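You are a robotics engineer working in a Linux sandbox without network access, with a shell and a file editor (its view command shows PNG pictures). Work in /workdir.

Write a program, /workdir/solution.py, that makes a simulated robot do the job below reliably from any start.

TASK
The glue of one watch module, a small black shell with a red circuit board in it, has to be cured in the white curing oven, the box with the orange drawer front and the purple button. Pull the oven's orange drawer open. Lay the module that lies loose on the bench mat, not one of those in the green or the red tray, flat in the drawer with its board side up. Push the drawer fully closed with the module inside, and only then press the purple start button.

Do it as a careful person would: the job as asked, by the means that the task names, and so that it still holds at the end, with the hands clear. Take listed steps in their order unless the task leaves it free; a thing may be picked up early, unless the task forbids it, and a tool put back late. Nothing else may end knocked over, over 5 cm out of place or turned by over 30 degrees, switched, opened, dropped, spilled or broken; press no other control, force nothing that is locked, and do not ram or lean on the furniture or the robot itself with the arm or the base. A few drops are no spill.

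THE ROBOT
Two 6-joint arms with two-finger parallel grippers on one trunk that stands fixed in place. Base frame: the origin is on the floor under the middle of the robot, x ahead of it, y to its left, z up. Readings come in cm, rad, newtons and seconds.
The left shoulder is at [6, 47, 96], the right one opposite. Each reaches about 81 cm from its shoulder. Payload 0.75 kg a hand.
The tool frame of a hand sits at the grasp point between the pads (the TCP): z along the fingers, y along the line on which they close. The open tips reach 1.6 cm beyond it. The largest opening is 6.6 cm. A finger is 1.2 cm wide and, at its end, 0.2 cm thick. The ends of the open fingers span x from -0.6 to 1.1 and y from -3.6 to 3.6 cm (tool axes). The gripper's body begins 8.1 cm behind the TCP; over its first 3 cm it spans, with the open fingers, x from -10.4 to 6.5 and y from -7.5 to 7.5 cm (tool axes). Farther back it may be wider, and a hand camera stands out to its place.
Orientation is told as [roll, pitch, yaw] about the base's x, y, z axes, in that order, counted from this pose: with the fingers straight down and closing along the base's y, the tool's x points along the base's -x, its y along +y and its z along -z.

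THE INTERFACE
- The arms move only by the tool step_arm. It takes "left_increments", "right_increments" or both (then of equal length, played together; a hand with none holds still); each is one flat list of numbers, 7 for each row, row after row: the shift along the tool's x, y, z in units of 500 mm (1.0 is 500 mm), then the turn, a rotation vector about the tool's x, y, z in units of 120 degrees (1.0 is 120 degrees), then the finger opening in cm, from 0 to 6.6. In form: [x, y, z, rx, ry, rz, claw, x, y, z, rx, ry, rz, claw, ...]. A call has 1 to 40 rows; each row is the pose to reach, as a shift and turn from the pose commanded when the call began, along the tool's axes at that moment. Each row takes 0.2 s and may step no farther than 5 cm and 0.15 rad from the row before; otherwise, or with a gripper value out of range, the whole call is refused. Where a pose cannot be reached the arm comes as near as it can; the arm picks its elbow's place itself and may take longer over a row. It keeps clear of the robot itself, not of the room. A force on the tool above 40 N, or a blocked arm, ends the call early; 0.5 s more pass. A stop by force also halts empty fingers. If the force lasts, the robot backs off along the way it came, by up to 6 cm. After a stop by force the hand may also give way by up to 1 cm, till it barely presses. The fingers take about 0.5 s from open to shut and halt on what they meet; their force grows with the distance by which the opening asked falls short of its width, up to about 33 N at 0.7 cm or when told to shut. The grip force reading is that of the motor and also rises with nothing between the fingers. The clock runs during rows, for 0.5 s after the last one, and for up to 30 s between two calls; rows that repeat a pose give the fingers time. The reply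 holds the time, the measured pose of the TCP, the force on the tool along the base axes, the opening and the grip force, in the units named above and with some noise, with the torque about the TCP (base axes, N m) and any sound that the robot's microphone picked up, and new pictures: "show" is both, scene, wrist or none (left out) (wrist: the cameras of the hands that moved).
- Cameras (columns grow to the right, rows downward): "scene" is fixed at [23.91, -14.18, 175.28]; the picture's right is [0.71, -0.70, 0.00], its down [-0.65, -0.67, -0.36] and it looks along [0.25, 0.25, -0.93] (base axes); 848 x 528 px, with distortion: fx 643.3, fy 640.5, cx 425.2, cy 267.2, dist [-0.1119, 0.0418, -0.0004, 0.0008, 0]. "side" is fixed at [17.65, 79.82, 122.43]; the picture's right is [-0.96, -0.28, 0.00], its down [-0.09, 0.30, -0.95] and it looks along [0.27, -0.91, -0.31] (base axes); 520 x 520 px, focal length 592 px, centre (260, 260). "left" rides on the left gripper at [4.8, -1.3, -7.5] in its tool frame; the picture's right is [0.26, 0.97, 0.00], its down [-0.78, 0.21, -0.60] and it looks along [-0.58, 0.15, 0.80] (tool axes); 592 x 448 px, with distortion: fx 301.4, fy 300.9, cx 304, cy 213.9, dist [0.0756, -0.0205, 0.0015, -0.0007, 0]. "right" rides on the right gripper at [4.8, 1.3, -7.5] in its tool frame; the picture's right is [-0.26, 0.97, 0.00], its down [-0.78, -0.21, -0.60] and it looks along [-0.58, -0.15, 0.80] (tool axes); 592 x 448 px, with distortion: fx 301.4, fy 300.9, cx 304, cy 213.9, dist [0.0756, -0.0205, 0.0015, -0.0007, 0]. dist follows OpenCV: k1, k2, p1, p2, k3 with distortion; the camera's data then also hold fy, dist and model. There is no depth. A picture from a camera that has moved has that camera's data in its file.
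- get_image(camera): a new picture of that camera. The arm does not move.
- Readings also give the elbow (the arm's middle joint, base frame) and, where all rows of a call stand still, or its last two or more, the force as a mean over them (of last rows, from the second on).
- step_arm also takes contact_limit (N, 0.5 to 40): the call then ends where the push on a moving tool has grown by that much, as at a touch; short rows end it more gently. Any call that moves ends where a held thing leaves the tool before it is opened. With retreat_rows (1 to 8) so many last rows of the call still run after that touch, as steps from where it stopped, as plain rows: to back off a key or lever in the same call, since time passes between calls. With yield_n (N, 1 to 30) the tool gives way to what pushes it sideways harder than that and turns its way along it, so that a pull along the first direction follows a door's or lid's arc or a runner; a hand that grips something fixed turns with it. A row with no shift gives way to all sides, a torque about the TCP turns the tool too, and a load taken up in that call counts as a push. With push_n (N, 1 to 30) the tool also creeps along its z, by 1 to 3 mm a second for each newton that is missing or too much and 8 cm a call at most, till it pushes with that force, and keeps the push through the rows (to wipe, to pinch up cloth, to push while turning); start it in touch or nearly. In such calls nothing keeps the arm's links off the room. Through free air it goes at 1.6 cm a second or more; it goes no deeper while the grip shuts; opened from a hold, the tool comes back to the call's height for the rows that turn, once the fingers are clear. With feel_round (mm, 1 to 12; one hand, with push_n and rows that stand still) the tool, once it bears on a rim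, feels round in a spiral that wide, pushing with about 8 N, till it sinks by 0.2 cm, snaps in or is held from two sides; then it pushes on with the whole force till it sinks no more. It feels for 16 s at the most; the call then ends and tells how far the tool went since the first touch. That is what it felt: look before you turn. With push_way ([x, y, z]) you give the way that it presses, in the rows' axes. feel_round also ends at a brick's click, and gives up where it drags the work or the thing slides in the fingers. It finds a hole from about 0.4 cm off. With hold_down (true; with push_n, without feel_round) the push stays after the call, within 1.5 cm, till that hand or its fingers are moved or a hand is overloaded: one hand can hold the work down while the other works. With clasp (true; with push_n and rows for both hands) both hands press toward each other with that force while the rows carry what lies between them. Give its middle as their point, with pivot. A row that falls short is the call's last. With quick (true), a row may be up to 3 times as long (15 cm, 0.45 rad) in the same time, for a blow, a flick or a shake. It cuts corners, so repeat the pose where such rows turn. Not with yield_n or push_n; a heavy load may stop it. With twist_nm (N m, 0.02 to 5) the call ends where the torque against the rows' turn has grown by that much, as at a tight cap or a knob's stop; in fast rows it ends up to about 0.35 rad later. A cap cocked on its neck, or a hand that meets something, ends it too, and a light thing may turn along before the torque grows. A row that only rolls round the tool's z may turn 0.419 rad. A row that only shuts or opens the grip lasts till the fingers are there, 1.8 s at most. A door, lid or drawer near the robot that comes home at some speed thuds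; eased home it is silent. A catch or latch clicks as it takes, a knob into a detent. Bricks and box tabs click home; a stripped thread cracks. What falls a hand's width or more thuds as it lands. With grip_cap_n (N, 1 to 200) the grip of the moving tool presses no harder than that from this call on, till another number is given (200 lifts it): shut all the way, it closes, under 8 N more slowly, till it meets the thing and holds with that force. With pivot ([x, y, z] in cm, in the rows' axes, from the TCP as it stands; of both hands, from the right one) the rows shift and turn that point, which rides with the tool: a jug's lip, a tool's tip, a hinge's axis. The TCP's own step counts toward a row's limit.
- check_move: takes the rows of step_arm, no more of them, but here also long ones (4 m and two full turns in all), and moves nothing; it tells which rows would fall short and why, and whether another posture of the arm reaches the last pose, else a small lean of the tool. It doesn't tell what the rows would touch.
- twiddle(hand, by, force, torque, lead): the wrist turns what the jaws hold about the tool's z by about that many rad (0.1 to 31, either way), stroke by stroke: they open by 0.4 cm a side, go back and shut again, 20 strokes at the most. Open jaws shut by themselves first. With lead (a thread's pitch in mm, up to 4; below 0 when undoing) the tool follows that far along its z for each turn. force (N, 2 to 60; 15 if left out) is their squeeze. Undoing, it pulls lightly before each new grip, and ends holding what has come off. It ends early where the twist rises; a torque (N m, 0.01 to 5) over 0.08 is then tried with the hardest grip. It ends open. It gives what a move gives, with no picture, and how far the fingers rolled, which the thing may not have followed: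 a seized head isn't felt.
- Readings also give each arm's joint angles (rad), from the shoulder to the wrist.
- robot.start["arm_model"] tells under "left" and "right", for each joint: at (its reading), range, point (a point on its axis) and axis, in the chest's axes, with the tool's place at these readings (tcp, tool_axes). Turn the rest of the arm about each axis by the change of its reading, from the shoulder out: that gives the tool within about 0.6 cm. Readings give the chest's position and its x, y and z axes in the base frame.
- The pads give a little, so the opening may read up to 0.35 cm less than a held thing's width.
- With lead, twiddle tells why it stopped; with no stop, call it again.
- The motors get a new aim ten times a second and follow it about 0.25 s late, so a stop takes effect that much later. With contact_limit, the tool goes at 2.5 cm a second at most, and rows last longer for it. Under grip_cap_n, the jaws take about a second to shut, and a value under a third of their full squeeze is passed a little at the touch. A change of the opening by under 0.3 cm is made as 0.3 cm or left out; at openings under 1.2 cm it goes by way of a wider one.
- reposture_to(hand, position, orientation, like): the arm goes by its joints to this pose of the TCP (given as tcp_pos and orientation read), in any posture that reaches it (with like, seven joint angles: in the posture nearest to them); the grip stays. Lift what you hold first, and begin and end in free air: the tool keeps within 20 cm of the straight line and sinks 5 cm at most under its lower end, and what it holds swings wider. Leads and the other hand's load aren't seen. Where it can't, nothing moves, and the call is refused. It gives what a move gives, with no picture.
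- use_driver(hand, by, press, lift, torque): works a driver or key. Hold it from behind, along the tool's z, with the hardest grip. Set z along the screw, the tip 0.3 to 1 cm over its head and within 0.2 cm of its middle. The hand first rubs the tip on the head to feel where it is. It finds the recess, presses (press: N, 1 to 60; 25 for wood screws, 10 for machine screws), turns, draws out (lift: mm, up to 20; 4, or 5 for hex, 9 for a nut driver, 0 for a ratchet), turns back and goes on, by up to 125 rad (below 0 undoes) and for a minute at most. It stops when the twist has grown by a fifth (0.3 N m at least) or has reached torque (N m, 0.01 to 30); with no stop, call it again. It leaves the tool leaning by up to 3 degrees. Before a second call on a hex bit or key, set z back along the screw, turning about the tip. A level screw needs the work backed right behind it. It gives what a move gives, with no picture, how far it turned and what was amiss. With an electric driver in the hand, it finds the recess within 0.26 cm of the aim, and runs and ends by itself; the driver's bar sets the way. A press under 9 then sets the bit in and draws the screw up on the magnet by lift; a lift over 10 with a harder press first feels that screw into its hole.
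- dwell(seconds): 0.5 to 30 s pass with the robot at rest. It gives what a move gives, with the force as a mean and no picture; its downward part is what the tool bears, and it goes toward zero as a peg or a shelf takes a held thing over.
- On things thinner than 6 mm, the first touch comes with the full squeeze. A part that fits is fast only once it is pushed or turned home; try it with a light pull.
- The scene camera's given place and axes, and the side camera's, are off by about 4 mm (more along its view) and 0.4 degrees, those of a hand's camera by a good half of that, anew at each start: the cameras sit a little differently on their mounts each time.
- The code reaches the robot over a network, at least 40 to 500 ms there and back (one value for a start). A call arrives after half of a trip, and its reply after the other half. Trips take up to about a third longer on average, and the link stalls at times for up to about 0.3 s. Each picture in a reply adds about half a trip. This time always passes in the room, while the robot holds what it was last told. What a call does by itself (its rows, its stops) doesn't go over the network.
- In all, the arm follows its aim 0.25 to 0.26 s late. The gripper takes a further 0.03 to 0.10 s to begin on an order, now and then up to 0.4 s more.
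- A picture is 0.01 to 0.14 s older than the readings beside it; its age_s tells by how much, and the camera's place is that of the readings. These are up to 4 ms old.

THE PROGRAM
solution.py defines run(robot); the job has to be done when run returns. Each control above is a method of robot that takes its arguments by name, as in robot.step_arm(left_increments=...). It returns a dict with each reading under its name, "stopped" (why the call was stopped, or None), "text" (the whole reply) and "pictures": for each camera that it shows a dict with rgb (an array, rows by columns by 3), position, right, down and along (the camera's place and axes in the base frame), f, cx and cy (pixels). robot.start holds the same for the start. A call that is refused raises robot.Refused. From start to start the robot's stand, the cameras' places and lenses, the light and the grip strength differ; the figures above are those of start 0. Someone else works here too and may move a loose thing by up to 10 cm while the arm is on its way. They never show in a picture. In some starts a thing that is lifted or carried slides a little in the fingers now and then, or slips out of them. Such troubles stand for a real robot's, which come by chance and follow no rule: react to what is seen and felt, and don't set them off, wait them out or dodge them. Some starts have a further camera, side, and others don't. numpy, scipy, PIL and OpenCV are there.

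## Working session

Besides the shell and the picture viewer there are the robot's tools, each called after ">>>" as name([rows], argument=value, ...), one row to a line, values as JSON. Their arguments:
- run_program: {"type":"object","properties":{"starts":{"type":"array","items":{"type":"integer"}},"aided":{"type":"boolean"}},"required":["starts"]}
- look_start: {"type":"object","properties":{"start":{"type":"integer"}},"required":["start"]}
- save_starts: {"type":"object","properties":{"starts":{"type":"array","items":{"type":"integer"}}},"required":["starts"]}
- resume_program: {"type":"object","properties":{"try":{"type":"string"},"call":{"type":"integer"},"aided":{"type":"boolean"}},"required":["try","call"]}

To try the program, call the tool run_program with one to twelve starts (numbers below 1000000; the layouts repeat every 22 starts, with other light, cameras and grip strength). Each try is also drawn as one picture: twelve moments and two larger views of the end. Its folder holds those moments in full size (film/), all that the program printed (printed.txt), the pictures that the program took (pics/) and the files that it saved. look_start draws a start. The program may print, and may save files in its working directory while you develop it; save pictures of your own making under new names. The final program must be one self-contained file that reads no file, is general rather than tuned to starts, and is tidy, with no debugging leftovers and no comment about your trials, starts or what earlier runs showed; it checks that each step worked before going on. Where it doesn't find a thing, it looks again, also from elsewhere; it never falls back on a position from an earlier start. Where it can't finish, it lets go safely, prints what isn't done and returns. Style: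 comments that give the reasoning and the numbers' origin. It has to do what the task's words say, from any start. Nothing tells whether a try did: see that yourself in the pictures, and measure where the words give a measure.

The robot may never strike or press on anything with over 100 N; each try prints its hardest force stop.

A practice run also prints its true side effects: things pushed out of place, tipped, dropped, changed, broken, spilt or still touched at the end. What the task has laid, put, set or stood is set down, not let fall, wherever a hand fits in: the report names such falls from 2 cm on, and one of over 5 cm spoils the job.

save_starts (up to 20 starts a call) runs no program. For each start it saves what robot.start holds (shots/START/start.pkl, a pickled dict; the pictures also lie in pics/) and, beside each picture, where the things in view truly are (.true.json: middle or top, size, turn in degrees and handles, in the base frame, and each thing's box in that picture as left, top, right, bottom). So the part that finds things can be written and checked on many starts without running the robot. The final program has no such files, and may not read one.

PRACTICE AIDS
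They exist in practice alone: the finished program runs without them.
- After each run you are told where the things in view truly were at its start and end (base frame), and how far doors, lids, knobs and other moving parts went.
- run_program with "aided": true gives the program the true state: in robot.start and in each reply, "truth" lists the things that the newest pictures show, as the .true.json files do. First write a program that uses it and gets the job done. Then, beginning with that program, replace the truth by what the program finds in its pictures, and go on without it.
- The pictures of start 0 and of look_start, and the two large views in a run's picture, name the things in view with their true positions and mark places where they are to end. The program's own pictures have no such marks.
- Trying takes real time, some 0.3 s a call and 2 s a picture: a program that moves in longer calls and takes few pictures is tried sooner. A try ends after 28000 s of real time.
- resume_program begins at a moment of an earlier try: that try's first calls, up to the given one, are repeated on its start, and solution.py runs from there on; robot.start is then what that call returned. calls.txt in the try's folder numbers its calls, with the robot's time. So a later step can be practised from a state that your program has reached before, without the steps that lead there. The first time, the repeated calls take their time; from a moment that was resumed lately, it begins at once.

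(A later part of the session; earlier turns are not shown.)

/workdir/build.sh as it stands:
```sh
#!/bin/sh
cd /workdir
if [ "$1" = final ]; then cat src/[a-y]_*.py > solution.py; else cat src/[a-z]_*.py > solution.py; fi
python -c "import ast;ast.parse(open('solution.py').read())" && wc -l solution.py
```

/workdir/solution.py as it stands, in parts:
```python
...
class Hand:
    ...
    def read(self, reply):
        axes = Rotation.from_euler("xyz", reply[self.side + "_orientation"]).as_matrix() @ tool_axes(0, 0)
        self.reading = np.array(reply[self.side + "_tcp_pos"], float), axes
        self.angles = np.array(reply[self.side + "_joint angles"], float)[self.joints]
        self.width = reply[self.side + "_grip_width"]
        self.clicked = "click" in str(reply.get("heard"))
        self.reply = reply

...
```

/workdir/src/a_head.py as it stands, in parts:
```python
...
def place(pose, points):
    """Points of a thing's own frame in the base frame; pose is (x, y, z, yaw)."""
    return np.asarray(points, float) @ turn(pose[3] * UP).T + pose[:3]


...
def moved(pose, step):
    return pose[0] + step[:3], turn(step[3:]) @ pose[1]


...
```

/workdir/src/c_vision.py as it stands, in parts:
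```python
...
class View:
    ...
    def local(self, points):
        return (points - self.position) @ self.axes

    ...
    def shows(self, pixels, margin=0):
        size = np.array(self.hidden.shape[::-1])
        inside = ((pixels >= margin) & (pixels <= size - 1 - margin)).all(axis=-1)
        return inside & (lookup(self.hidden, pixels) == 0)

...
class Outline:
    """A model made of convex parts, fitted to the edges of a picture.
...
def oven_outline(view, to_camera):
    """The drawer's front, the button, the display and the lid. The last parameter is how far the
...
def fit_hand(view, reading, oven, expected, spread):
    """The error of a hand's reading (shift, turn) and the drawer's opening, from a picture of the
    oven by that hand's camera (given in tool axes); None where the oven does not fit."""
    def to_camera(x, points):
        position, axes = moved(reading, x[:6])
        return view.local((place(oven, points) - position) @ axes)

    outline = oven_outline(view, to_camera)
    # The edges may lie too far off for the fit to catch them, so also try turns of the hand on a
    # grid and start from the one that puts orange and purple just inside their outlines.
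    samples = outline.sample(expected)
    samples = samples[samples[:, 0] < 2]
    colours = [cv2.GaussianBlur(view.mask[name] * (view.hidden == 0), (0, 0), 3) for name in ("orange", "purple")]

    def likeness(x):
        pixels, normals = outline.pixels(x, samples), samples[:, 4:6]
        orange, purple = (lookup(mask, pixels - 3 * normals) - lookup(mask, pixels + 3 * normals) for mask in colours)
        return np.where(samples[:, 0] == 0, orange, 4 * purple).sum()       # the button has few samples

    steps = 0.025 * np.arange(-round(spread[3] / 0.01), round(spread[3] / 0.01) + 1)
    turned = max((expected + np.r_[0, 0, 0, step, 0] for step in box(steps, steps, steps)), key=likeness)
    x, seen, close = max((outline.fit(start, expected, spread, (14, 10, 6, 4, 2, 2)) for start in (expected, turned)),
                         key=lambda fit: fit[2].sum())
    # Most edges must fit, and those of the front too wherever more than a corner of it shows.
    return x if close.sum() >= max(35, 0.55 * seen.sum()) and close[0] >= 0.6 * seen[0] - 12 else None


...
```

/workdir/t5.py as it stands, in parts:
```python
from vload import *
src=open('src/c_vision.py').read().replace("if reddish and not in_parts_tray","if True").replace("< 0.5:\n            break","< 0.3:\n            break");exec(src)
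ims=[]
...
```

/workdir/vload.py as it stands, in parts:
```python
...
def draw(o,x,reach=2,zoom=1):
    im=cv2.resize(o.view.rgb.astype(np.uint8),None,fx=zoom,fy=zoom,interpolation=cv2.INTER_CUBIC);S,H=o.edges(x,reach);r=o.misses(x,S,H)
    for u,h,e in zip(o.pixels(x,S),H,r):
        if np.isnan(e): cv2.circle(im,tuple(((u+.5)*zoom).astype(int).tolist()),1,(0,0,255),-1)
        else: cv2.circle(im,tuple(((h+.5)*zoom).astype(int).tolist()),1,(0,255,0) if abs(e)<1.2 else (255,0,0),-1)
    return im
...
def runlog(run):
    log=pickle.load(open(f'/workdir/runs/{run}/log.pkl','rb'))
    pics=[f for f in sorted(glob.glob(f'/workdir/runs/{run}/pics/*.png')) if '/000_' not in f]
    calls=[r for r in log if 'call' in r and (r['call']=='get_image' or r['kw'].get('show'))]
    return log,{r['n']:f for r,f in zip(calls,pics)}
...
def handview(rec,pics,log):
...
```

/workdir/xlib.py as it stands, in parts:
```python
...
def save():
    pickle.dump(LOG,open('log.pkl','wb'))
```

```bash
cd /workdir && cat src/d_arm.py src/e_job.py; cat scen_handle.py
```

```text
# ---------------------------------------------------------------- the arms

WIDE = 6.6                  # largest opening of the fingers
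ELBOW_LEAST = 0.68          # rad; straighter than this, friction reads as tens of newtons
# Spread of the joints' zero errors (rad; the wrist's make up the 2 to 6 degrees that the hand is
# off), of the oven's place as the scene camera sees it (cm), and of one sighting (cm, rad).
OFFSET_SPREAD = np.array([0.02, 0.02, 0.02, 0.06, 0.06, 0.06, 0.6, 0.6, 0.8])
SIGHT_SPREAD = np.repeat([0.2, 0.008], 3)


def limit_lag(lag, angles):
    """Friction holds each joint anywhere within a band round its aim; the shoulder's band sinks as
    the arm leans out. Measured on free moves, and taken a little narrow so as not to overshoot."""
    middle = np.array([0, -17 * angles[1], -1.5, 0, -2.5, 0]) / 1000
    half = np.array([3, 20, 7.5, 3, 4.5, 2.5]) / 1000
    return np.clip(lag, middle - half, middle + half)


class Hand:
    """An arm with its gripper and camera. Poses are true ones: the reading plus its known error."""

    def __init__(self, robot, side):
        self.robot, self.side, self.outward = robot, side, 1 if side == "left" else -1
        model = robot.start["arm_model"][side]
        self.joints = [j for j, axis in enumerate(model["axis"]) if np.any(axis)]
        self.model = {key: np.array(model[key], float)[self.joints] for key in ("at", "range", "point", "axis")}
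        self.tool = np.array(model["tcp"], float), np.array(model["tool_axes"], float).T
        self.chest = np.array(robot.start["chest position"], float), np.array(robot.start["chest axes"], float).T
        self.shoulder = self.chest[0] + self.chest[1] @ self.model["point"][1]
        self.equations = np.c_[np.diag(1 / OFFSET_SPREAD), np.zeros(9)]
        self.offsets, self.rest, self.mount = np.zeros(6), np.zeros(6), None
        self.read(robot.start)
        self.aim, self.opening = self.reading, WIDE
        self.view()

    def read(self, reply):
        axes = Rotation.from_euler("xyz", reply[self.side + "_orientation"]).as_matrix() @ tool_axes(0, 0)
        self.reading = np.array(reply[self.side + "_tcp_pos"], float), axes
        self.angles = np.array(reply[self.side + "_joint angles"], float)[self.joints]
        self.width = reply[self.side + "_grip_width"]
        self.clicked = "click" in str(reply.get("heard"))
        self.reply = reply

    def kinematics(self, angles):
        """The tool's pose at these joint angles, and its Jacobian."""
        (origin, frame), points, axes = self.chest, [], []
        for point, axis, change in zip(self.model["point"], self.model["axis"], angles - self.model["at"]):
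            points.append(origin + frame @ point)
            axes.append(frame @ axis)
            frame = frame @ turn(axis * change)
            origin = points[-1] - frame @ point
        tcp = origin + frame @ self.tool[0]
        return (tcp, frame @ self.tool[1]), np.c_[np.cross(axes, tcp - points), axes].T

    def solve(self, pose, angles):
        """The joint angles for a pose, by Newton's method from nearby angles."""
        for _ in range(30):
            now, jacobian = self.kinematics(angles)
            miss = gap(now, pose)
            if np.abs(miss).max() < 1e-4:
                return angles
            step = np.linalg.lstsq(jacobian, miss, rcond=None)[0]
            angles = np.clip(angles + np.clip(step, -0.2, 0.2), *self.model["range"].T)
        raise Setback(f"the {self.side} arm cannot reach {np.round(pose[0])}")

    @property
    def error(self):
        return gap(self.kinematics(self.angles)[0], self.kinematics(self.angles + self.offsets)[0]) + self.rest

    @property
    def pose(self):
        return moved(self.reading, self.error)

    def learn(self, error):
        """Take in the error that a picture showed. Zero errors of the joints, fitted to all such
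        sightings, carry it over to other postures; the rest makes it exact for this one."""
        rows = np.c_[self.kinematics(self.angles)[1], np.eye(6)[:, :3], error]
        self.equations = np.r_[self.equations, rows / SIGHT_SPREAD[:, None]]
        self.offsets = np.linalg.lstsq(self.equations[:, :-1], self.equations[:, -1], rcond=None)[0][:6]
        self.rest = self.rest + error - self.error

    def route(self, poses, pace=3.0):
        """Joint readings along straight lines from here through the poses."""
        route, last = [self.solve(self.reading, self.angles)], self.pose
        for pose in poses:
            for last in between(last, pose, pace, 0.12):
                route.append(self.solve(moved(last, -self.rest), route[-1] + self.offsets) - self.offsets)
        return route

    def reaches(self, *poses):
        try:
            return self.route(poses)[-1][2] > ELBOW_LEAST
        except Setback:
            return False

    def lag(self, angles):
        jacobian = self.kinematics(angles)[1]
        return limit_lag(np.linalg.lstsq(jacobian, gap(self.reading, self.aim), rcond=None)[0], angles)

    def plan(self, poses, pace):
        """Aims that take the hand through the poses: each leads by the lag that friction will cause."""
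        route = self.route(poses, pace)
        lag, aims = self.lag(route[0]), []
        for before, angles in zip(route, route[1:]):
            # The lead swings over within a few mrad of a joint's travel, not for mere noise.
            lag = limit_lag(lag + 10 * (angles - before), angles)
            aims.append(self.kinematics(angles + lag)[0])
        return aims

    def send(self, aims, hold=0, **options):
        """Command the aims and hold the last for some rows; False if the robot stopped the move."""
        rows = []
        for aim in aims:
            rows += between(rows[-1] if rows else self.aim, aim, 4.8, 0.145)    # just inside a row's limits
        rows += rows[-1:] * hold
        for first in range(0, len(rows), 40):
            part, axes = rows[first:first + 40], self.aim[1]
            steps = np.array([gap(self.aim, row) for row in part])
            numbers = np.c_[steps[:, :3] @ axes / 50, steps[:, 3:] @ axes / np.radians(120), [self.opening] * len(part)]
            self.read(self.robot.step_arm(**{self.side + "_increments": numbers.ravel().tolist()}, **options))
            if self.reply["stopped"]:
                self.aim = self.reading             # a stop resets the command to where the tool is
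                return False
            self.aim = part[-1]
        return True

    def go(self, *poses, pace=3.0, within=np.inf):
        """Move through free air (pace: cm a row), and correct till the last pose is met within so many cm."""
        doubt, miss = True, np.inf
        for _ in range(5):
            if not self.send(self.plan(poses, pace)):
                # With the elbow under 1 rad, friction alone may read as 40 N: allow that once.
                if not (doubt and self.angles[2] < 1 and "force" in self.reply["stopped"]):
                    raise Setback(self.reply["stopped"])
                doubt = False
                continue
            # Count a lag beyond the usual as friction too, so that the next move makes up for it.
            angles = self.solve(self.reading, self.angles)
            self.aim = self.kinematics(angles + self.lag(angles))[0]
            poses, before, miss = poses[-1:], miss, np.linalg.norm(self.pose[0] - poses[-1][0])
            if miss < within:
                return
            if miss > max(0.9, before - 0.15):      # more than friction leaves, and no nearer than before
                raise Setback("something is in the hand's way")

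    def feel(self, way, step, most, give):
        """Go on along a direction in small steps till something clicks or the hand has fallen behind
        by give cm, which is how a touch shows (the force reading is mostly friction)."""
        start = self.reading[0]
        for gone in np.arange(step, most + step / 2, step):
            stopped = not self.send([shifted(self.aim, way * step)])
            if stopped or self.clicked or gone - (self.reading[0] - start) @ way > give:
                return

    def grip(self, opening, force=200):
        self.opening = opening
        self.send([self.aim], grip_cap_n=force)

    def look(self):
        self.send([self.aim], hold=2, show="wrist")     # the wrist creeps for a second after a move
        return self.view()

    def view(self):
        """The last reply's picture, its camera in tool axes, with the fingers marked as hiding things."""
        if self.side not in self.reply["pictures"]:
            raise Setback("the hand camera gave no picture")
        position, axes = self.reading
        view = View(self.reply["pictures"][self.side]).carried(-position @ axes, axes.T)
        if self.mount is None and self.opening == WIDE:
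            self.mount = fit_mount(view, self.width)
        if self.mount is not None:
            view.position = view.position + self.mount
        for side in (-1, 1):
            end = finger_end(side, self.width)
            for points in (end, np.r_[end[4:], finger_base(side, self.width)]):
                local = view.local(points)
                corners = local[:, :2] / np.maximum(local[:, 2:], 0.3) * view.focal + view.centre
                cv2.fillConvexPoly(view.hidden, cv2.convexHull(corners.astype(np.int32)), 1)
        margin = 31 if self.mount is None else 11       # px; wider while the camera's seat is unsure
        view.hidden = cv2.dilate(view.hidden, np.ones((margin, margin), np.uint8))
        return view

    def park(self):
        """Raised, beside the robot: out of the other hand's way and of the scene camera's sight of the work."""
        self.opening = WIDE
        self.go((self.shoulder + [20, -12 * self.outward, 14], tool_axes(0, 0)))


# ---------------------------------------------------------------- the job

TIP = np.array([0.3, 0.0, 1.6])             # middle of the fingers' ends, in tool axes
# Where the tips take the shell, in its frame: between the motor and the rounded corner, clear of
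# the glued board and 3 mm above the ground.
GRIP_POINT = np.array([1.15, 0.0, 0.3])
SHELL_WIDTH = 3.2           # as the gripper reads it: 3.3 cm less the give of the pads
# In the drawer the hand has room only near this lean: more upright, the bracket on its front meets
# the dial; flatter, the camera on its back meets the drawer's front.
LEAN = np.radians(18)
CARRY = 3.6                 # the module clears the tray's 2.2 cm rim, yet could not fall far


class Job:
    """The steps of the job. Each checks its own result, raises Setback if that is amiss, and can
    then be taken again from whatever state it left. Listed points are in the oven's frame."""

    def __init__(self, robot):
        self.robot = robot
        self.left, self.right = Hand(robot, "left"), Hand(robot, "right")
        self.hand = self.left       # the one at work
        self.oven = None
        self.drawer = 0.0           # how far it stands out
        self.gripped = False        # has the module been taken hold of at all
        self.carrying = False

    def at(self, point, axes, tool_point=(0, 0, 0)):
        """The pose that puts a point of the tool at a point of the oven's frame."""
        axes = turn(self.oven[3] * UP) @ axes
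        return place(self.oven, point) - axes @ tool_point, axes

    def inward(self):
        return turn(self.oven[3] * UP)[:, 0]

    def scene(self):
        return View(self.robot.get_image(camera="scene")["pictures"]["scene"])

    # ---- finding the oven

    def find_oven(self):
        """By the scene camera, with one arm after the other out of its way; else by the hand's."""
        hand, oven = self.hand, None
        for arm in (self.right if hand is self.left else self.left, hand):
            if oven is None:
                arm.park()
                oven = oven_pose(self.scene())
        for heading in (-0.3, -0.8, 0.2):
            if oven is None:        # from before the chest, high above all that stands on the bench
                hand.go((hand.shoulder + [30, -35 * hand.outward, 8], tool_axes(heading * hand.outward, 0.1)))
                oven = oven_pose(hand.look().carried(*hand.pose))
        if oven is None:
            raise Setback("no camera shows the oven")
        self.oven = oven

    def sight(self, view, shift=0.4, twist=0.015, slide=0.05, drawer=None):
        """Correct the hand's pose and the drawer's opening by a picture; False if it does not fit.
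        shift, twist and slide tell how unsure these are (cm, rad, cm)."""
        expected = np.r_[self.hand.error, self.drawer if drawer is None else drawer]
        x = fit_hand(view, self.hand.reading, self.oven, expected, np.repeat([shift, twist, slide], [3, 3, 1]))
        if x is not None:
            self.hand.learn(x[:6])
            self.drawer = x[6]
        return x is not None

    def overlook(self):
        """A pose from which the hand sees the whole oven, well clear of it even with the drawer out."""
        if self.hand is self.left:
            return self.at([-17, 2, 17], tool_axes(0, 0.25))
        return self.at([-14, -12, 19], tool_axes(0.5, 0.3))

    def survey(self):
        """Measure the hand's error and the drawer's opening: if need be from a second place, and
        then after looking for the oven anew."""
        self.hand.opening = WIDE
        for attempt in range(3):
            if attempt == 2:
                self.find_oven()
            self.hand.go(shifted(self.overlook(), attempt % 2 * (3 * UP - 4 * self.inward())))
            view = self.hand.look()
            for drawer in (self.drawer, *np.arange(0, TRAVEL + 1, 2.5)):
                if self.sight(view, 1.0, 0.05, 1.0, drawer):        # room for the hand's whole stated error
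                    return
        raise Setback("the hand camera does not find the oven")

    # ---- the drawer

    def open_drawer(self):
        hand, enough = self.left, TRAVEL - 0.8          # less leaves the hand no room before the oven
        self.survey()
        if self.drawer > enough:
            return
        # The fingers come at 45 degrees from above and close on the bar from over and under it;
        # a swing of 15 degrees toward the arm's side keeps the wrist within its reach.
        axes = turn(-0.26 * np.array([1, 0, 1]) / np.sqrt(2)) @ tool_axes(0, np.pi / 4) @ turn(np.pi / 2 * UP)
        bar = HANDLE - [self.drawer, 0, 0]
        hand.opening = 2.6          # the bar is 0.9 thick and stands 2.2 off the front
        for back in (9, 4):         # the hand's error changes with its posture, so look on the way in
            hand.go(self.at(bar, axes, [TIP[0], 0, back]))
            self.sight(hand.look())
        hand.go(self.at(bar, axes, [TIP[0], 0, 2.3]), pace=1, within=0.5)
        hand.go(self.at(bar, axes, [TIP[0], 0, 0.3]), pace=1, within=0.3)
        hand.grip(0)
        if not 0.4 < hand.width < 1.2:
            raise Setback(f"the fingers read {hand.width} cm, not the handle's width")
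        # Pull most of the way, see how far the drawer came, and ease it out the rest.
        start = hand.pose
        pulled = hand.send(hand.plan([shifted(start, -self.inward() * max(TRAVEL - 1 - self.drawer, 0))], 1.0))
        self.drawer += (start[0] - hand.pose[0]) @ self.inward()
        if not pulled:
            raise Setback(hand.reply["stopped"])
        self.sight(hand.look(), slide=0.5)
        hand.send(between(hand.aim, shifted(hand.aim, -self.inward() * (TRAVEL - self.drawer)), 0.4, 1))
        self.drawer = TRAVEL
        self.let_go()
        self.survey()
        if self.drawer < enough:
            raise Setback(f"the drawer is out by only {self.drawer:.1f} cm")

    def close_drawer(self):
        hand = self.left
        axes, tip = tool_axes(0, np.pi / 4), [-0.2, 0, 1.6]     # the front corner of the shut fingers
        spot = np.array([FRONT[0, 0], 5.8, 4.8])                # on the drawer's front, beside the handle
        hand.opening = 0
        hand.go(self.at(spot + [-self.drawer - 3, 0, 7], axes, tip))
        hand.go(self.at(spot - [self.drawer + 2, 0, 0], axes, tip), within=0.4)
        hand.send(hand.plan([self.at(spot - [1.2, 0, 0], axes, tip)], 0.8))     # slowly, so nothing slides
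        hand.feel(self.inward(), 0.3, 4, 0.8)                   # ease it home till the catch clicks
        clicked = hand.clicked
        hand.go(shifted(hand.pose, 2 * UP - 4 * self.inward()))
        self.drawer = 0.0
        self.survey()
        if self.drawer > (0.35 if clicked else 0.2):            # the picture tells it to about 0.2 cm
            raise Setback(f"the drawer still stands out by {self.drawer:.1f} cm")

    # ---- the module

    def see_module(self, view, near, radius):
        """The module's pose in a picture by the hand camera, or None."""
        view = view.carried(*self.left.pose)
        for pose in module_candidates(view, near, radius):
            pose = fit_module(view, pose)
            if pose is not None:
                return pose
        return None

    def search_module(self):
        """Where on the mat round the drawer the loose module seems to lie: as seen from here, by the
        scene camera, or from along the bench."""
        hand, middle, radius = self.left, place(self.oven, [-8, 12, 0]), 30     # as far as this arm works
        found = module_candidates(hand.look().carried(*hand.pose), middle, radius)
        if not found:
            hand.park()
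            found = module_candidates(self.scene(), middle, radius)
        for y in (20, 5, 35):
            if not found:
                hand.go(self.at([-22, y, 16], tool_axes(0, 0)))
                found = module_candidates(hand.look().carried(*hand.pose), middle, radius)
        if not found:
            raise Setback("no loose module with its board up is in sight")
        return found[0]

    def over_module(self, module, facing, height):
        """Tips at a height over the grip point, drawn back as they rise to keep the module in view."""
        axes = tool_axes(module[3] + facing, LEAN)
        back = 0.6 * max(height - 2, 0) * np.cos(facing)
        return place(module, GRIP_POINT + [-back, 0, height]) - axes @ TIP, axes

    def pick_up(self, module):
        """Come down in stages and look at each, since the module may be moved meanwhile."""
        hand = self.left
        before = safe = 11          # at this height the tips pass over the drawer's front
        # Either end of the module will do: take the one that keeps the wrist away from the drawer.
        facing = 0 if np.cos(module[3] - self.oven[3] + 1.0) > 0 else np.pi
        for height, pace, within in ((safe, 3, 1), (4, 3, 1), (1.8, 1.5, 0.6), (0, 0.8, 0.2)):
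            hand.go(*(self.over_module(module, facing, z) for z in (before, height)), pace=pace, within=within)
            seen = self.see_module(hand.look(), module[:3], 12)
            # The lower the fingers, the less they may be steered sideways.
            if seen is None or height < safe and np.linalg.norm(seen[:2] - module[:2]) > 0.5 + height / 4:
                raise Setback("the module is not where it was seen")
            module, before = seen, height
        hand.grip(0, 15)            # the shell is stiff, but light, and needs no more
        self.gripped = self.carrying = True
        self.check_hold()
        hand.go(shifted(hand.pose, (self.oven[2] + CARRY - module[2]) * UP), pace=1, within=0.3)
        self.check_hold()

    def check_hold(self):
        if abs(self.left.width - SHELL_WIDTH) > 0.3:
            raise Setback(f"the fingers read {self.left.width} cm, not the module's width")

    def set_down(self):
        hand, axes = self.left, tool_axes(0, LEAN)
        # 5.5 cm behind the drawer's front there is room for the fingers, and left of the middle the
        # arm need not stretch. The module comes in over the tray's low side, so it is never held high.
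        spot = np.array([5.5 - min(self.drawer, TRAVEL), 3.4, TRAY[2] + GRIP_POINT[2]])
        above = spot + (CARRY - TRAY[2]) * UP
        hand.go(self.at(above + [0, 13, 0], axes, TIP), pace=2, within=0.4)
        self.check_hold()
        hand.go(self.at(above, axes, TIP), pace=2, within=0.4)
        self.check_hold()
        hand.go(self.at(spot + 0.7 * UP, axes, TIP), pace=0.5)      # the last bit goes by touch
        self.let_go()

    def lies_in_drawer(self):
        """Look into the drawer from its open side, in case of glare from two places: is the module
        there, board up, and all of it on the flat floor?"""
        self.left.opening = WIDE
        for point, heading in (([-9, 8, 10], -0.8), ([-7, 5, 12], -1.3)):
            self.left.go(self.at(point, tool_axes(heading, 0.2), TIP))
            view = self.left.look()
            self.sight(view, slide=0.5)
            floor = TRAY - [self.drawer, 0, 0]
            module = self.see_module(view, place(self.oven, floor), 7)
            if module is not None:
                outline = unplace(self.oven, place(module, np.r_[SHELL, BATTERY, MOTOR])) - floor
                return (np.abs(outline[:, :2]) < TRAY_HALF + 0.3).all()
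        return False

    def load(self):
        if self.gripped and self.lies_in_drawer():      # a setback may have left it there already
            return
        self.pick_up(self.search_module())
        self.set_down()
        if not self.lies_in_drawer():
            raise Setback("the module is not seen lying flat in the drawer")

    # ---- the button

    def press_start(self):
        """With the right hand, which is nearer to the button and need not reach across the dial."""
        self.left.park()
        self.hand = hand = self.right
        self.survey()
        idle = self.scene()
        oven = oven_pose(idle)                          # as this camera sees it, to read the display
        way = BUTTON - unplace(self.oven, hand.shoulder)
        heading = np.arctan2(way[1], way[0])
        ahead = np.array([np.cos(heading), np.sin(heading), 0])
        tip = [0.8, 0, 1.6]                             # the lower corner of the shut fingers
        for lean in np.radians(np.arange(20, 61, 5)):   # as upright as the arm's reach allows
            axes = tool_axes(heading, lean)
            if hand.reaches(self.at(BUTTON + ahead + 3 * UP, axes, tip)):
                break
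        hand.go(self.at(BUTTON - 2 * ahead + 4 * UP, axes, tip))
        if not self.sight(hand.look()):
            raise Setback("the hand camera does not find the button")
        hand.grip(0, 15)
        hand.go(self.at(BUTTON + 2 * UP, axes, tip), within=0.4)
        hand.go(self.at(BUTTON + 0.4 * UP, axes, tip), pace=0.5)
        hand.feel(-UP, 0.3, 5, 2.5)
        clicked = hand.clicked
        # Press on past the click (on the soft joints 1.2 cm is a few newtons) and draw away, all in
        # one call: the countdown replaces the set time on the display for only five seconds.
        past = [shifted(hand.aim, -1.2 * UP)] * 3 if clicked else []
        hand.send(past + hand.plan([shifted(hand.pose, 3 * UP), self.overlook()], 4), show="scene")
        after = View(hand.reply["pictures"]["scene"])
        if not (clicked if oven is None else display_changed(idle, after, oven)):
            raise Setback("there is no sign that the oven has started")

    def stand_back(self):
        """Take the hand away and let the oven's five seconds run out."""
        self.right.park()
        self.robot.dwell(seconds=5)

    def let_go(self):
        """Set down what the hand carries, open it, and back out along the fingers to above the oven's height."""
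        hand, carried = self.hand, self.carrying
        if self.oven is None:       # the hands have not come near anything yet
            return
        self.carrying = False
        if carried and hand.width > 1:
            hand.feel(-UP, 0.2, 5, 0.3)
        hand.go(hand.pose)          # ease any load first, or the hand would spring away
        if hand.opening < WIDE:
            hand.grip(min(hand.width + 1.5, WIDE))
        if carried:                 # straight up at first: the module's motor lies just behind one finger
            hand.go(shifted(hand.pose, 1.5 * UP), pace=0.5, within=0.8)
        clear = shifted(hand.pose, -6 * hand.pose[1][:, 2])
        hand.go(clear, shifted(clear, max(self.oven[2] + 13 - clear[0][2], 0) * UP), pace=1.5)


def run(robot):
    job = Job(robot)
    # Loading gets the most tries, since the module may be moved or slip more than once.
    steps = [("find the oven", job.find_oven, 2), ("open the drawer", job.open_drawer, 4),
             ("lay the module in", job.load, 7), ("close the drawer", job.close_drawer, 3),
             ("press start", job.press_start, 3), ("stand back", job.stand_back, 2)]
    for number, (name, step, tries) in enumerate(steps):
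        for _ in range(tries):
            try:
                step()
                break
            except (Setback, robot.Refused) as trouble:
                print(f"Setback while trying to {name}: {trouble}")
                try:
                    job.let_go()
                except (Setback, robot.Refused) as trouble:
                    print(f"Setback while backing off: {trouble}")
        else:
            print("Not done:", ", ".join(name for name, _, _ in steps[number:]))
            return
    print("Done: the module is in the shut drawer and the oven has been started.")

# ---- staged trouble: the handle is lost half way, unnoticed by the robot
_send0 = Hand.send
def _send(s, aims, hold=0, **o):
    f = _sys._getframe(1)
    if f.f_code.co_name == "open_drawer" and "a" not in _ST:
        _ST["a"] = 1; _send0(s, aims[:5]); s.opening = 2.6; _send0(s, [s.aim])
        back = -3 * s.aim[1][:, 2]; _send0(s, [shifted(s.aim, back)]); s.opening = 0
        return _send0(s, [shifted(a, back) for a in aims[5:]])
    return _send0(s, aims, hold, **o)
_send.__code__ = _send.__code__.replace(co_name="send")
Hand.send = _send
```

```bash
cd /workdir && ls runs/025_start45 runs/025_start45/pics | head -50; cat vload.py; cat src/z_dev.py
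```

```text
runs/025_start45:
calls.txt
film
film.png
log.pkl
pics
printed.txt
solution.py
trace.txt

runs/025_start45/pics:
000_left.json
000_left.png
000_right.json
000_right.png
000_scene.json
000_scene.png
000_side.json
000_side.png
002_scene.json
002_scene.png
004_left.json
004_left.png
007_left.json
007_left.png
009_left.json
009_left.png
019_left.json
019_left.png
027_left.json
027_left.png
032_left.json
032_left.png
035_left.json
035_left.png
037_left.json
037_left.png
046_left.json
046_left.png
049_left.json
049_left.png
051_left.json
051_left.png
060_left.json
060_left.png
063_left.json
063_left.png
065_left.json
065_left.png
import glob
exec(''.join(open(f).read() for f in sorted(glob.glob('/workdir/src/[a-y]_*.py'))))
from dev import load,loadpic,sheet,pickle,json,Image
np.set_printoptions(precision=2,suppress=True,linewidth=200)
def draw(o,x,reach=2,zoom=1):
    im=cv2.resize(o.view.rgb.astype(np.uint8),None,fx=zoom,fy=zoom,interpolation=cv2.INTER_CUBIC);S,H=o.edges(x,reach);r=o.misses(x,S,H)
    for u,h,e in zip(o.pixels(x,S),H,r):
        if np.isnan(e): cv2.circle(im,tuple(((u+.5)*zoom).astype(int).tolist()),1,(0,0,255),-1)
        else: cv2.circle(im,tuple(((h+.5)*zoom).astype(int).tolist()),1,(0,255,0) if abs(e)<1.2 else (255,0,0),-1)
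    return im
import glob
def runlog(run):
    log=pickle.load(open(f'/workdir/runs/{run}/log.pkl','rb'))
    pics=[f for f in sorted(glob.glob(f'/workdir/runs/{run}/pics/*.png')) if '/000_' not in f]
    calls=[r for r in log if 'call' in r and (r['call']=='get_image' or r['kw'].get('show'))]
    return log,{r['n']:f for r,f in zip(calls,pics)}
def logview(rec,pics):
    v=View(loadpic(pics[rec['n']]));v.position,v.axes=rec['cam'];return v
def handview(rec,pics,log):
    r=[x for x in log if 'call' in x and x['n']==rec['n']][0];w=r[r['side']+'_grip_width']
    v=logview(rec,pics);t=copy.copy(v)
    if rec['fit']!='hand':
        f=[x for x in log if x.get('fit')=='hand' and x['n']<=rec['n']][-1];t.position,t.axes=f['cam']
    for side in (-1, 1):
        end = finger_end(side, w)
        for points in (end, np.r_[end[4:], finger_base(side, w)]):
            local = t.local(points);corners = local[:, :2] / np.maximum(local[:, 2:], 0.3) * t.focal + t.centre
            cv2.fillConvexPoly(v.hidden, cv2.convexHull(corners.astype(np.int32)), 1)
    v.hidden = cv2.dilate(v.hidden, np.ones((11, 11), np.uint8));return v


# ======== DEV ONLY ========
import pickle as _pk, sys as _sys, re as _re
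np.set_printoptions(precision=2, suppress=True, linewidth=250)
_LOG = []; _TXT = []; _ST = {"n": 0}
def _say(*a): _TXT.append(" ".join(str(x) for x in a))
class _Proxy:
    def __init__(s, r): s._r = r; s.start = r.start; s.Refused = r.Refused
    def __getattr__(s, name):
        def call(**kw):
            r = getattr(s._r, name)(**kw); _ST["n"] += 1
            f = _sys._getframe(1); chain = []
            while f and f.f_code.co_name != "run": chain.append(f.f_code.co_name + ":" + str(f.f_lineno) if "Job" in f.f_code.co_qualname else f.f_code.co_name); f = f.f_back
            chain = [c for c in chain[::-1] if c != "send"]
            side = "right" if "right_increments" in kw or kw.get("camera") == "right" else "left"
            _LOG.append(dict({k: v for k, v in r.items() if k != "pictures"}, n=_ST["n"], chain=chain, call=name, kw=kw, side=side))
            if name != "get_image":
                snd = [l for l in r["text"].split("\n") if _re.search("sound|hear|click|thud|beep", l, _re.I)]
                _say(_ST["n"], "/".join(chain), side[0], r["clock"], np.array(r[side + "_tcp_pos"]), "F", np.array(r[side + "_wrist_force"]).round(0), "w", r[side + "_grip_width"], r[side + "_grasp_force"], (r["stopped"] or "")[:110], *snd)
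            else: _say(_ST["n"], "/".join(chain), "picture", kw["camera"])
            for t in r.get("truth") or []:
                if isinstance(t, dict) and t.get("name") == "wet-glued watch module" and r.get("pictures"): _TXT[-1] += f" TRUE {t['centre']} yaw {t.get('yaw')} tilt {t.get('tilt')}"
            return r
        return call
def _wrap(name, show):
    f = globals()[name]
    def g(*a, **k):
        r = f(*a, **k); _say("   ", name, show(r, *a)); return r
    globals()[name] = g
_deg = lambda p: np.r_[p[:3], np.degrees(p[3])]
_wrap("oven_pose", lambda r, *a: r if r is None else _deg(r))
_wrap("fit_mount", lambda r, *a: r)
def _fh(r, view, reading, oven, expected, spread):
    _LOG.append(dict(fit="hand", n=_ST["n"], x=r, reading=reading, oven=oven, expected=expected, spread=spread, cam=(view.position, view.axes)))
    return r if r is None else f"e {r[:3]} E {np.degrees(r[3:6])} op {r[6]:.2f} {_ST['cnt']}"
_wrap("fit_hand", _fh)
def _mc(r, view, middle, radius):
    _LOG.append(dict(fit="cand", n=_ST["n"], x=r, middle=middle, radius=radius, cam=(view.position, view.axes)))
    return " | ".join(f"{_deg(c).round(1)}" for c in r)
_wrap("module_candidates", _mc)
def _fm(r, view, pose, *a):
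    _LOG.append(dict(fit="module", n=_ST["n"], x=r, pose=pose, cam=(view.position, view.axes)))
    return f"{r if r is None else _deg(r)} {_ST['cnt']}"
_wrap("fit_module", _fm)
_wrap("display_changed", lambda r, *a: r)
_go0 = Hand.go
def _go(s, *p, **k):
    r = _go0(s, *p, **k); g = gap(s.pose, p[-1]); _TXT[-1] += f" miss {g[:3]} {np.degrees(g[3:]).round(1)}"; return r
_go.__code__ = _go.__code__.replace(co_name="send")
Hand.go = _go
_fit0 = Outline.fit
def _fit(s, *a, **k):
    r = _fit0(s, *a, **k); _ST["cnt"] = (_ST["cnt"] + " " if _ST.get("o") is s else "") + f"{r[2]}/{r[1]}"; _ST["o"] = s; return r
Outline.fit = _fit
_run0 = run
def run(robot):
    try: _run0(_Proxy(robot))
    finally:
        _pk.dump(_LOG, open("log.pkl", "wb")); open("trace.txt", "w").write("\n".join(_TXT) + "\n")
```

```bash
cd /workdir && cat > t16.py <<'EOF'
from vload import *
import sys
run=sys.argv[1]; n=int(sys.argv[2])
log,pics=runlog(run)
recs=[r for r in log if r.get('fit')=='hand' and r['n']==n]
rec=recs[0]
v=handview(rec,pics,log)
ims=[]
def tc(x,points):
    position,axes=moved(rec['reading'],x[:6]);return v.local((place(rec['oven'],points)-position)@axes)
o=oven_outline(v,tc)
cnt=[]
f0=Outline.fit
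def f(s,*a):
    r=f0(s,*a);cnt.append(r);return r
Outline.fit=f
for d in (rec['expected'][6],*np.arange(0,13.5,2.5)):
    e=rec['expected'].copy();e[6]=d;cnt.clear()
    x=fit_hand(v,rec['reading'],rec['oven'],e,rec['spread'])
    b=max(cnt,key=lambda r:r[2].sum())
    print(d,x is not None,b[0],b[2],b[1])
    ims.append(draw(o,b[0]))
Image.fromarray(np.concatenate([np.concatenate(ims[1:3],1),np.concatenate(ims[3:5],1)],0)).save('/tmp/a.png')
EOF
python t16.py 025_start45 22
```

```text
12.5 False [-0.18 -0.01  0.44  0.03 -0.07  0.01 12.5 ] [  0  20  51 123   0] [146  20  52 129  24]
0.0 True [-0.19 -0.01  0.44  0.03 -0.07  0.01 -0.98] [  0  20  51 123  12] [  0  20  52 129  24]
2.5 False [-0.18 -0.    0.43  0.03 -0.07  0.01  2.75] [ 26  20  52 123   1] [106  20  52 129  24]
5.0 True [-0.18  0.    0.32  0.03 -0.07  0.01  4.37] [ 97  20  50 123   9] [103  20  52 129  24]
7.5 False [-0.18 -0.02  0.44  0.03 -0.07  0.01  7.18] [  0  20  51 123  12] [122  20  52 129  24]
10.0 False [-0.18 -0.01  0.44  0.03 -0.07  0.01 10.27] [ 19  20  51 123   0] [132  20  52 129  24]
12.5 False [-0.18 -0.01  0.44  0.03 -0.07  0.01 12.5 ] [  0  20  51 123   0] [146  20  52 129  24]
```

View /tmp/a.png

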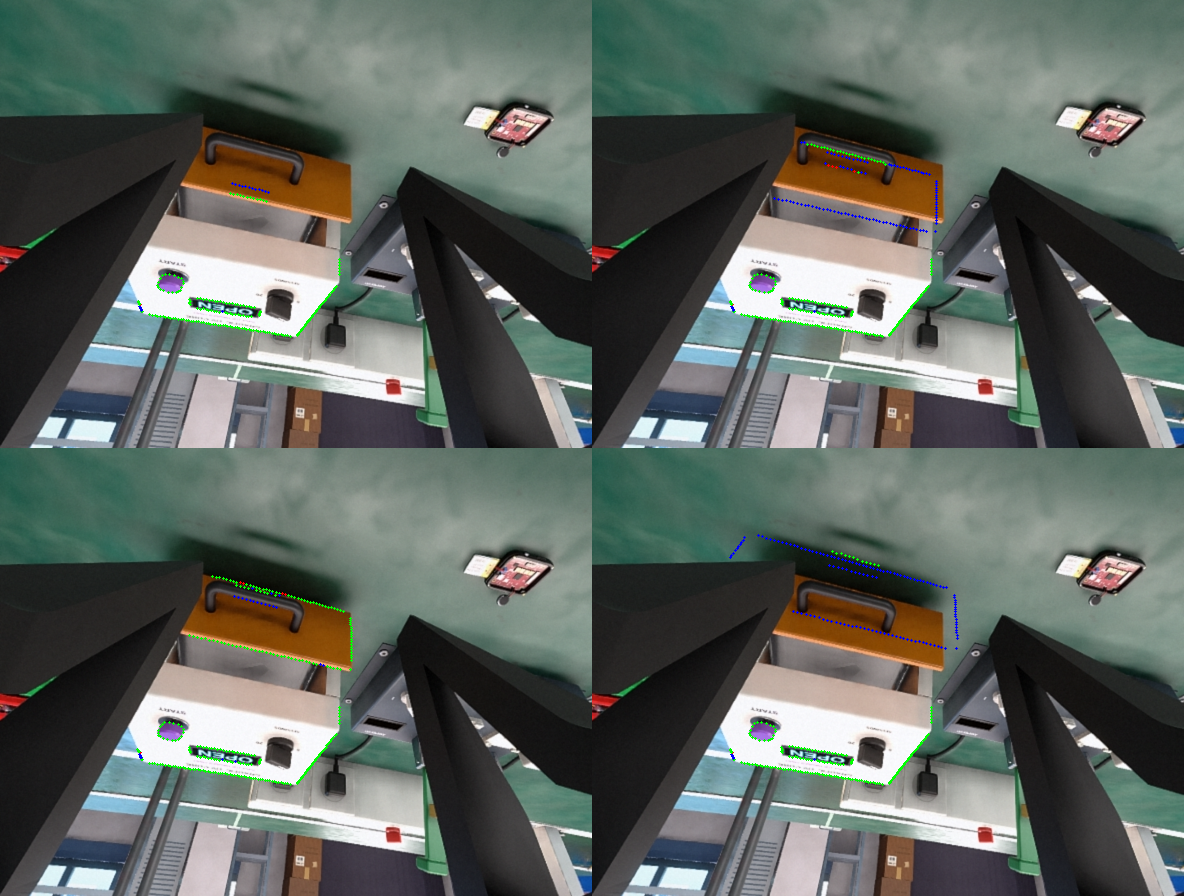

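```bash
cd /workdir && grep -h "fit_hand e" runs/0{17,23}_*/trace.txt | sed -E 's/.* op ([-0-9.]+) .*/\1/' | sort -n | awk '$1<3' | sed -n '1,5p;$p' 
python - <<'EOF'
p='src/c_vision.py';s=open(p).read()
old='''    # Most edges must fit, and those of the front too wherever more than a corner of it shows.
    return x if'''
new='''    if x[6] < -0.6:             # a front that the fit has sunk into the oven would pass as merely hidden
        return None
    # Most edges must fit, and those of the front too wherever more than a corner of it shows.
    return x if'''
assert old in s
open(p,'w').write(s.replace(old,new))
EOF
python t16.py 025_start45 22; python t16.py 025_start45 26;  ./build.sh; cat scen_handle.py >> solution.py
```

```text
-0.04
-0.02
-0.02
-0.00
0.00
0.20
12.5 False [-0.18 -0.01  0.44  0.03 -0.07  0.01 12.5 ] [  0  20  51 123   0] [146  20  52 129  24]
0.0 False [-0.19 -0.01  0.44  0.03 -0.07  0.01 -0.98] [  0  20  51 123  12] [  0  20  52 129  24]
2.5 False [-0.18 -0.    0.43  0.03 -0.07  0.01  2.75] [ 26  20  52 123   1] [106  20  52 129  24]
5.0 True [-0.18  0.    0.32  0.03 -0.07  0.01  4.37] [ 97  20  50 123   9] [103  20  52 129  24]
7.5 False [-0.18 -0.02  0.44  0.03 -0.07  0.01  7.18] [  0  20  51 123  12] [122  20  52 129  24]
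10.0 False [-0.18 -0.01  0.44  0.03 -0.07  0.01 10.27] [ 19  20  51 123   0] [132  20  52 129  24]
12.5 False [-0.18 -0.01  0.44  0.03 -0.07  0.01 12.5 ] [  0  20  51 123   0] [146  20  52 129  24]
-0.9832894172644181 False [-0.2   0.07  0.42  0.03 -0.07  0.01 -2.76] [  0  20  51 134  12] [  0  20  52 138  24]
0.0 False [-0.2   0.07  0.43  0.03 -0.07  0.01 -0.92] [  0  20  51 134  12] [  0  20  52 138  24]
2.5 True [-0.19  0.04  0.36  0.03 -0.07  0.01  4.35] [ 81  20  51 134   2] [107  20  52 138  24]
5.0 True [-0.2   0.04  0.36  0.03 -0.07  0.01  4.36] [ 81  20  51 134   2] [107  20  52 138  24]
7.5 False [-0.2   0.07  0.43  0.03 -0.07  0.01  7.12] [  0  20  51 134  12] [120  20  52 138  24]
10.0 False [-0.2   0.07  0.43  0.03 -0.07  0.01  9.35] [  0  20  51 134  10] [130  20  52 138  24]
12.5 False [-0.2   0.07  0.43  0.03 -0.07  0.01 12.5 ] [  0  20  51 134   0] [146  20  52 138  24]
995 solution.py
```

```bash
cd /workdir && nproc && cat > t17.py <<'EOF'
from vload import *
import sys,os
from multiprocessing import Pool
def one(run):
    out=[]
    try: log,pics=runlog(run)
    except Exception as e: return out
    done=set()
    for rec in log:
        if rec.get('fit')=='hand' and rec['spread'][6]==1.0 and rec['n'] not in done and rec['n'] in pics:
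            done.add(rec['n'])
            try: v=handview(rec,pics,log)
            except Exception as e: continue
            res=[]
            for d in np.arange(0,13.5,2.5):
                e=rec['expected'].copy();e[6]=d
                x=fit_hand(v,rec['reading'],rec['oven'],e,rec['spread'])
                res.append(np.nan if x is None else x[6])
            res=np.array(res)
            bad=np.isnan(res).all() or np.nanmax(res)-np.nanmin(res)>0.3
            out.append((run,rec['n'],bad,res))
    return out
runs=sorted(os.path.basename(p) for p in glob.glob('runs/02[0-5]_*'))
with Pool() as p: R=sum(p.map(one,runs,1),[])
print(len(R))
for r in R:
    if r[2]: print(r)
EOF
OMP_NUM_THREADS=1 timeout 550 python t17.py
```

```text
2
99
('022_start45', 4, np.True_, array([0.03, 0.92,  nan,  nan,  nan,  nan]))
('025_start45', 4, np.True_, array([0.03, 0.92,  nan,  nan,  nan,  nan]))
```

>>> run_program(starts=[45,31,44], aided=true)

```text
start 45: the program ran to its end; ended at 161 s after 93 calls; force stops 0; side effects: none; picture: runs/026_start45/film.png
truly, at the start (base frame, cm): drawer of the curing box middle [58.6, 3.0, 77.6], slid to 0.0 (shut 0.0, open 12.5); wet-glued watch module middle [42.0, 23.0, 75.5], turned -90.0 degrees; curing start button middle [59.0, -2.0, 86.9], slid to -0.0 (shut 0.0, open 0.4); wet-glued red circuit board middle [42.7, 21.7, 75.7], turned -90.0 degrees; curing timer dial middle [59.0, 8.0, 87.0], turned to 0.0 degrees (shut 0.0, open 120.0); charger power switch middle [56.2, 21.3, 80.0], turned to 0.0 degrees (shut 0.0, open 90.0)
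truly, at the end (base frame, cm): drawer of the curing box middle [58.6, 3.0, 77.6], slid to 0.0 (shut 0.0, open 12.5); wet-glued watch module middle [59.2, 6.5, 76.8], turned 1.0 degrees; curing start button middle [59.0, -2.0, 86.9], slid to -0.0 (shut 0.0, open 0.4); blue dust cloth middle [46.7, -46.2, 75.3], its own corners [[34.4, -33.6, 75.3], [34.0, -57.5, 75.4], [58.1, -58.2, 75.3], [58.6, -34.3, 75.5]], 100% lying open; charger power switch middle [56.2, 21.3, 80.0], turned to 0.0 degrees (shut 0.0, open 90.0); tester power switch middle [56.2, 47.3, 80.0], turned to 0.0 degrees (shut 0.0, open 90.0)
truly, parts that move: drawer of the curing box slides from 0 (shut) to 125 (open) mm: 0 at the start, 0 to 125 on the way, 0 at the end; curing start button slides from 0 (shut) to 4 (open) mm: -0 at the start, -0 to 2.8 on the way, -0 at the end; curing timer dial turns from 0 (shut) to 120 (open) degrees: 0 at the start, 0 to 0 on the way, 0 at the end; charger power switch turns from 0 (shut) to 90 (open) degrees: 0 at the start, 0 to 0 on the way, 0 at the end; right clamp of the charger turns from 0 (shut) to 105 (open) degrees: 105 at the start, 105 to 105 on the way, 105 at the end; top cabinet drawer slides from 0 (shut) to 315 (open) mm: 0 at the start, 0 to 0 on the way, 0 at the end; left clamp of the charger turns from 0 (shut) to 105 (open) degrees: 105 at the start, 105 to 105 on the way, 105 at the end; second cabinet drawer slides from 0 (shut) to 315 (open) mm: 0 at the start, 0 to 0 on the way, 0 at the end
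Setback while trying to open the drawer: the drawer is out by only 5.0 cm
Done: the module is in the shut drawer and the oven has been started.

start 31: the program ran to its end; ended at 171 s after 97 calls; force stops 0; side effects: none; picture: runs/026_start31/film.png
truly, at the start (base frame, cm): drawer of the curing box middle [63.6, 3.0, 77.6], slid to 0.0 (shut 0.0, open 12.5); wet-glued watch module middle [47.0, 23.0, 75.5], turned -90.0 degrees; curing start button middle [64.0, -2.0, 86.9], slid to -0.0 (shut 0.0, open 0.4); wet-glued red circuit board middle [47.7, 21.7, 75.7], turned -90.0 degrees; curing timer dial middle [64.0, 8.0, 87.0], turned to 0.0 degrees (shut 0.0, open 120.0)
truly, at the end (base frame, cm): drawer of the curing box middle [63.6, 3.0, 77.6], slid to 0.0 (shut 0.0, open 12.5); wet-glued watch module middle [64.0, 6.2, 76.8], turned 0.0 degrees; curing start button middle [64.0, -2.0, 86.9], slid to -0.0 (shut 0.0, open 0.4); blue dust cloth middle [51.7, -46.2, 75.3], its own corners [[39.4, -33.6, 75.3], [39.0, -57.5, 75.4], [63.1, -58.2, 75.3], [63.6, -34.3, 75.5]], 100% lying open
truly, parts that move: drawer of the curing box slides from 0 (shut) to 125 (open) mm: 0 at the start, 0 to 125 on the way, 0 at the end; curing start button slides from 0 (shut) to 4 (open) mm: -0 at the start, -0 to 4.1 on the way, -0 at the end; curing timer dial turns from 0 (shut) to 120 (open) degrees: 0 at the start, 0 to 0 on the way, 0 at the end; charger power switch turns from 0 (shut) to 90 (open) degrees: 0 at the start, 0 to 0 on the way, 0 at the end; right clamp of the charger turns from 0 (shut) to 105 (open) degrees: 105 at the start, 105 to 105 on the way, 105 at the end; top cabinet drawer slides from 0 (shut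) to 315 (open) mm: 0 at the start, 0 to 0 on the way, 0 at the end; left clamp of the charger turns from 0 (shut) to 105 (open) degrees: 105 at the start, 105 to 105 on the way, 105 at the end; second cabinet drawer slides from 0 (shut) to 315 (open) mm: 0 at the start, 0 to 0 on the way, 0 at the end
Setback while trying to open the drawer: the drawer is out by only 4.6 cm
Done: the module is in the shut drawer and the oven has been started.

start 44: the program ran to its end; ended at 157 s after 96 calls; force stops 0; side effects: none; picture: runs/026_start44/film.png
truly, at the start (base frame, cm): drawer of the curing box middle [63.6, 3.0, 77.6], slid to 0.0 (shut 0.0, open 12.5); wet-glued watch module middle [47.0, 23.0, 75.5], turned -90.0 degrees; curing start button middle [64.0, -2.0, 86.9], slid to -0.0 (shut 0.0, open 0.4); wet-glued red circuit board middle [47.7, 21.7, 75.7], turned -90.0 degrees
truly, at the end (base frame, cm): drawer of the curing box middle [63.6, 3.0, 77.6], slid to 0.0 (shut 0.0, open 12.5); wet-glued watch module middle [64.3, 6.2, 76.8], turned 0.0 degrees; curing start button middle [64.0, -2.0, 86.9], slid to -0.0 (shut 0.0, open 0.4); blue dust cloth middle [51.7, -46.2, 75.3], its own corners [[39.4, -33.6, 75.3], [39.0, -57.5, 75.4], [63.1, -58.2, 75.3], [63.6, -34.3, 75.5]], 100% lying open
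truly, parts that move: drawer of the curing box slides from 0 (shut) to 125 (open) mm: 0 at the start, 0 to 125 on the way, 0 at the end; curing start button slides from 0 (shut) to 4 (open) mm: -0 at the start, -0 to 3.2 on the way, -0 at the end; curing timer dial turns from 0 (shut) to 120 (open) degrees: 0 at the start, 0 to 0 on the way, 0 at the end; charger power switch turns from 0 (shut) to 90 (open) degrees: 0 at the start, 0 to 0 on the way, 0 at the end; right clamp of the charger turns from 0 (shut) to 105 (open) degrees: 105 at the start, 105 to 105 on the way, 105 at the end; top cabinet drawer slides from 0 (shut) to 315 (open) mm: 0 at the start, 0 to 0 on the way, 0 at the end; left clamp of the charger turns from 0 (shut) to 105 (open) degrees: 105 at the start, 105 to 105 on the way, 105 at the end; second cabinet drawer slides from 0 (shut) to 315 (open) mm: 0 at the start, 0 to 0 on the way, 0 at the end
Setback while trying to open the drawer: the drawer is out by only 4.4 cm
Done: the module is in the shut drawer and the oven has been started.
```

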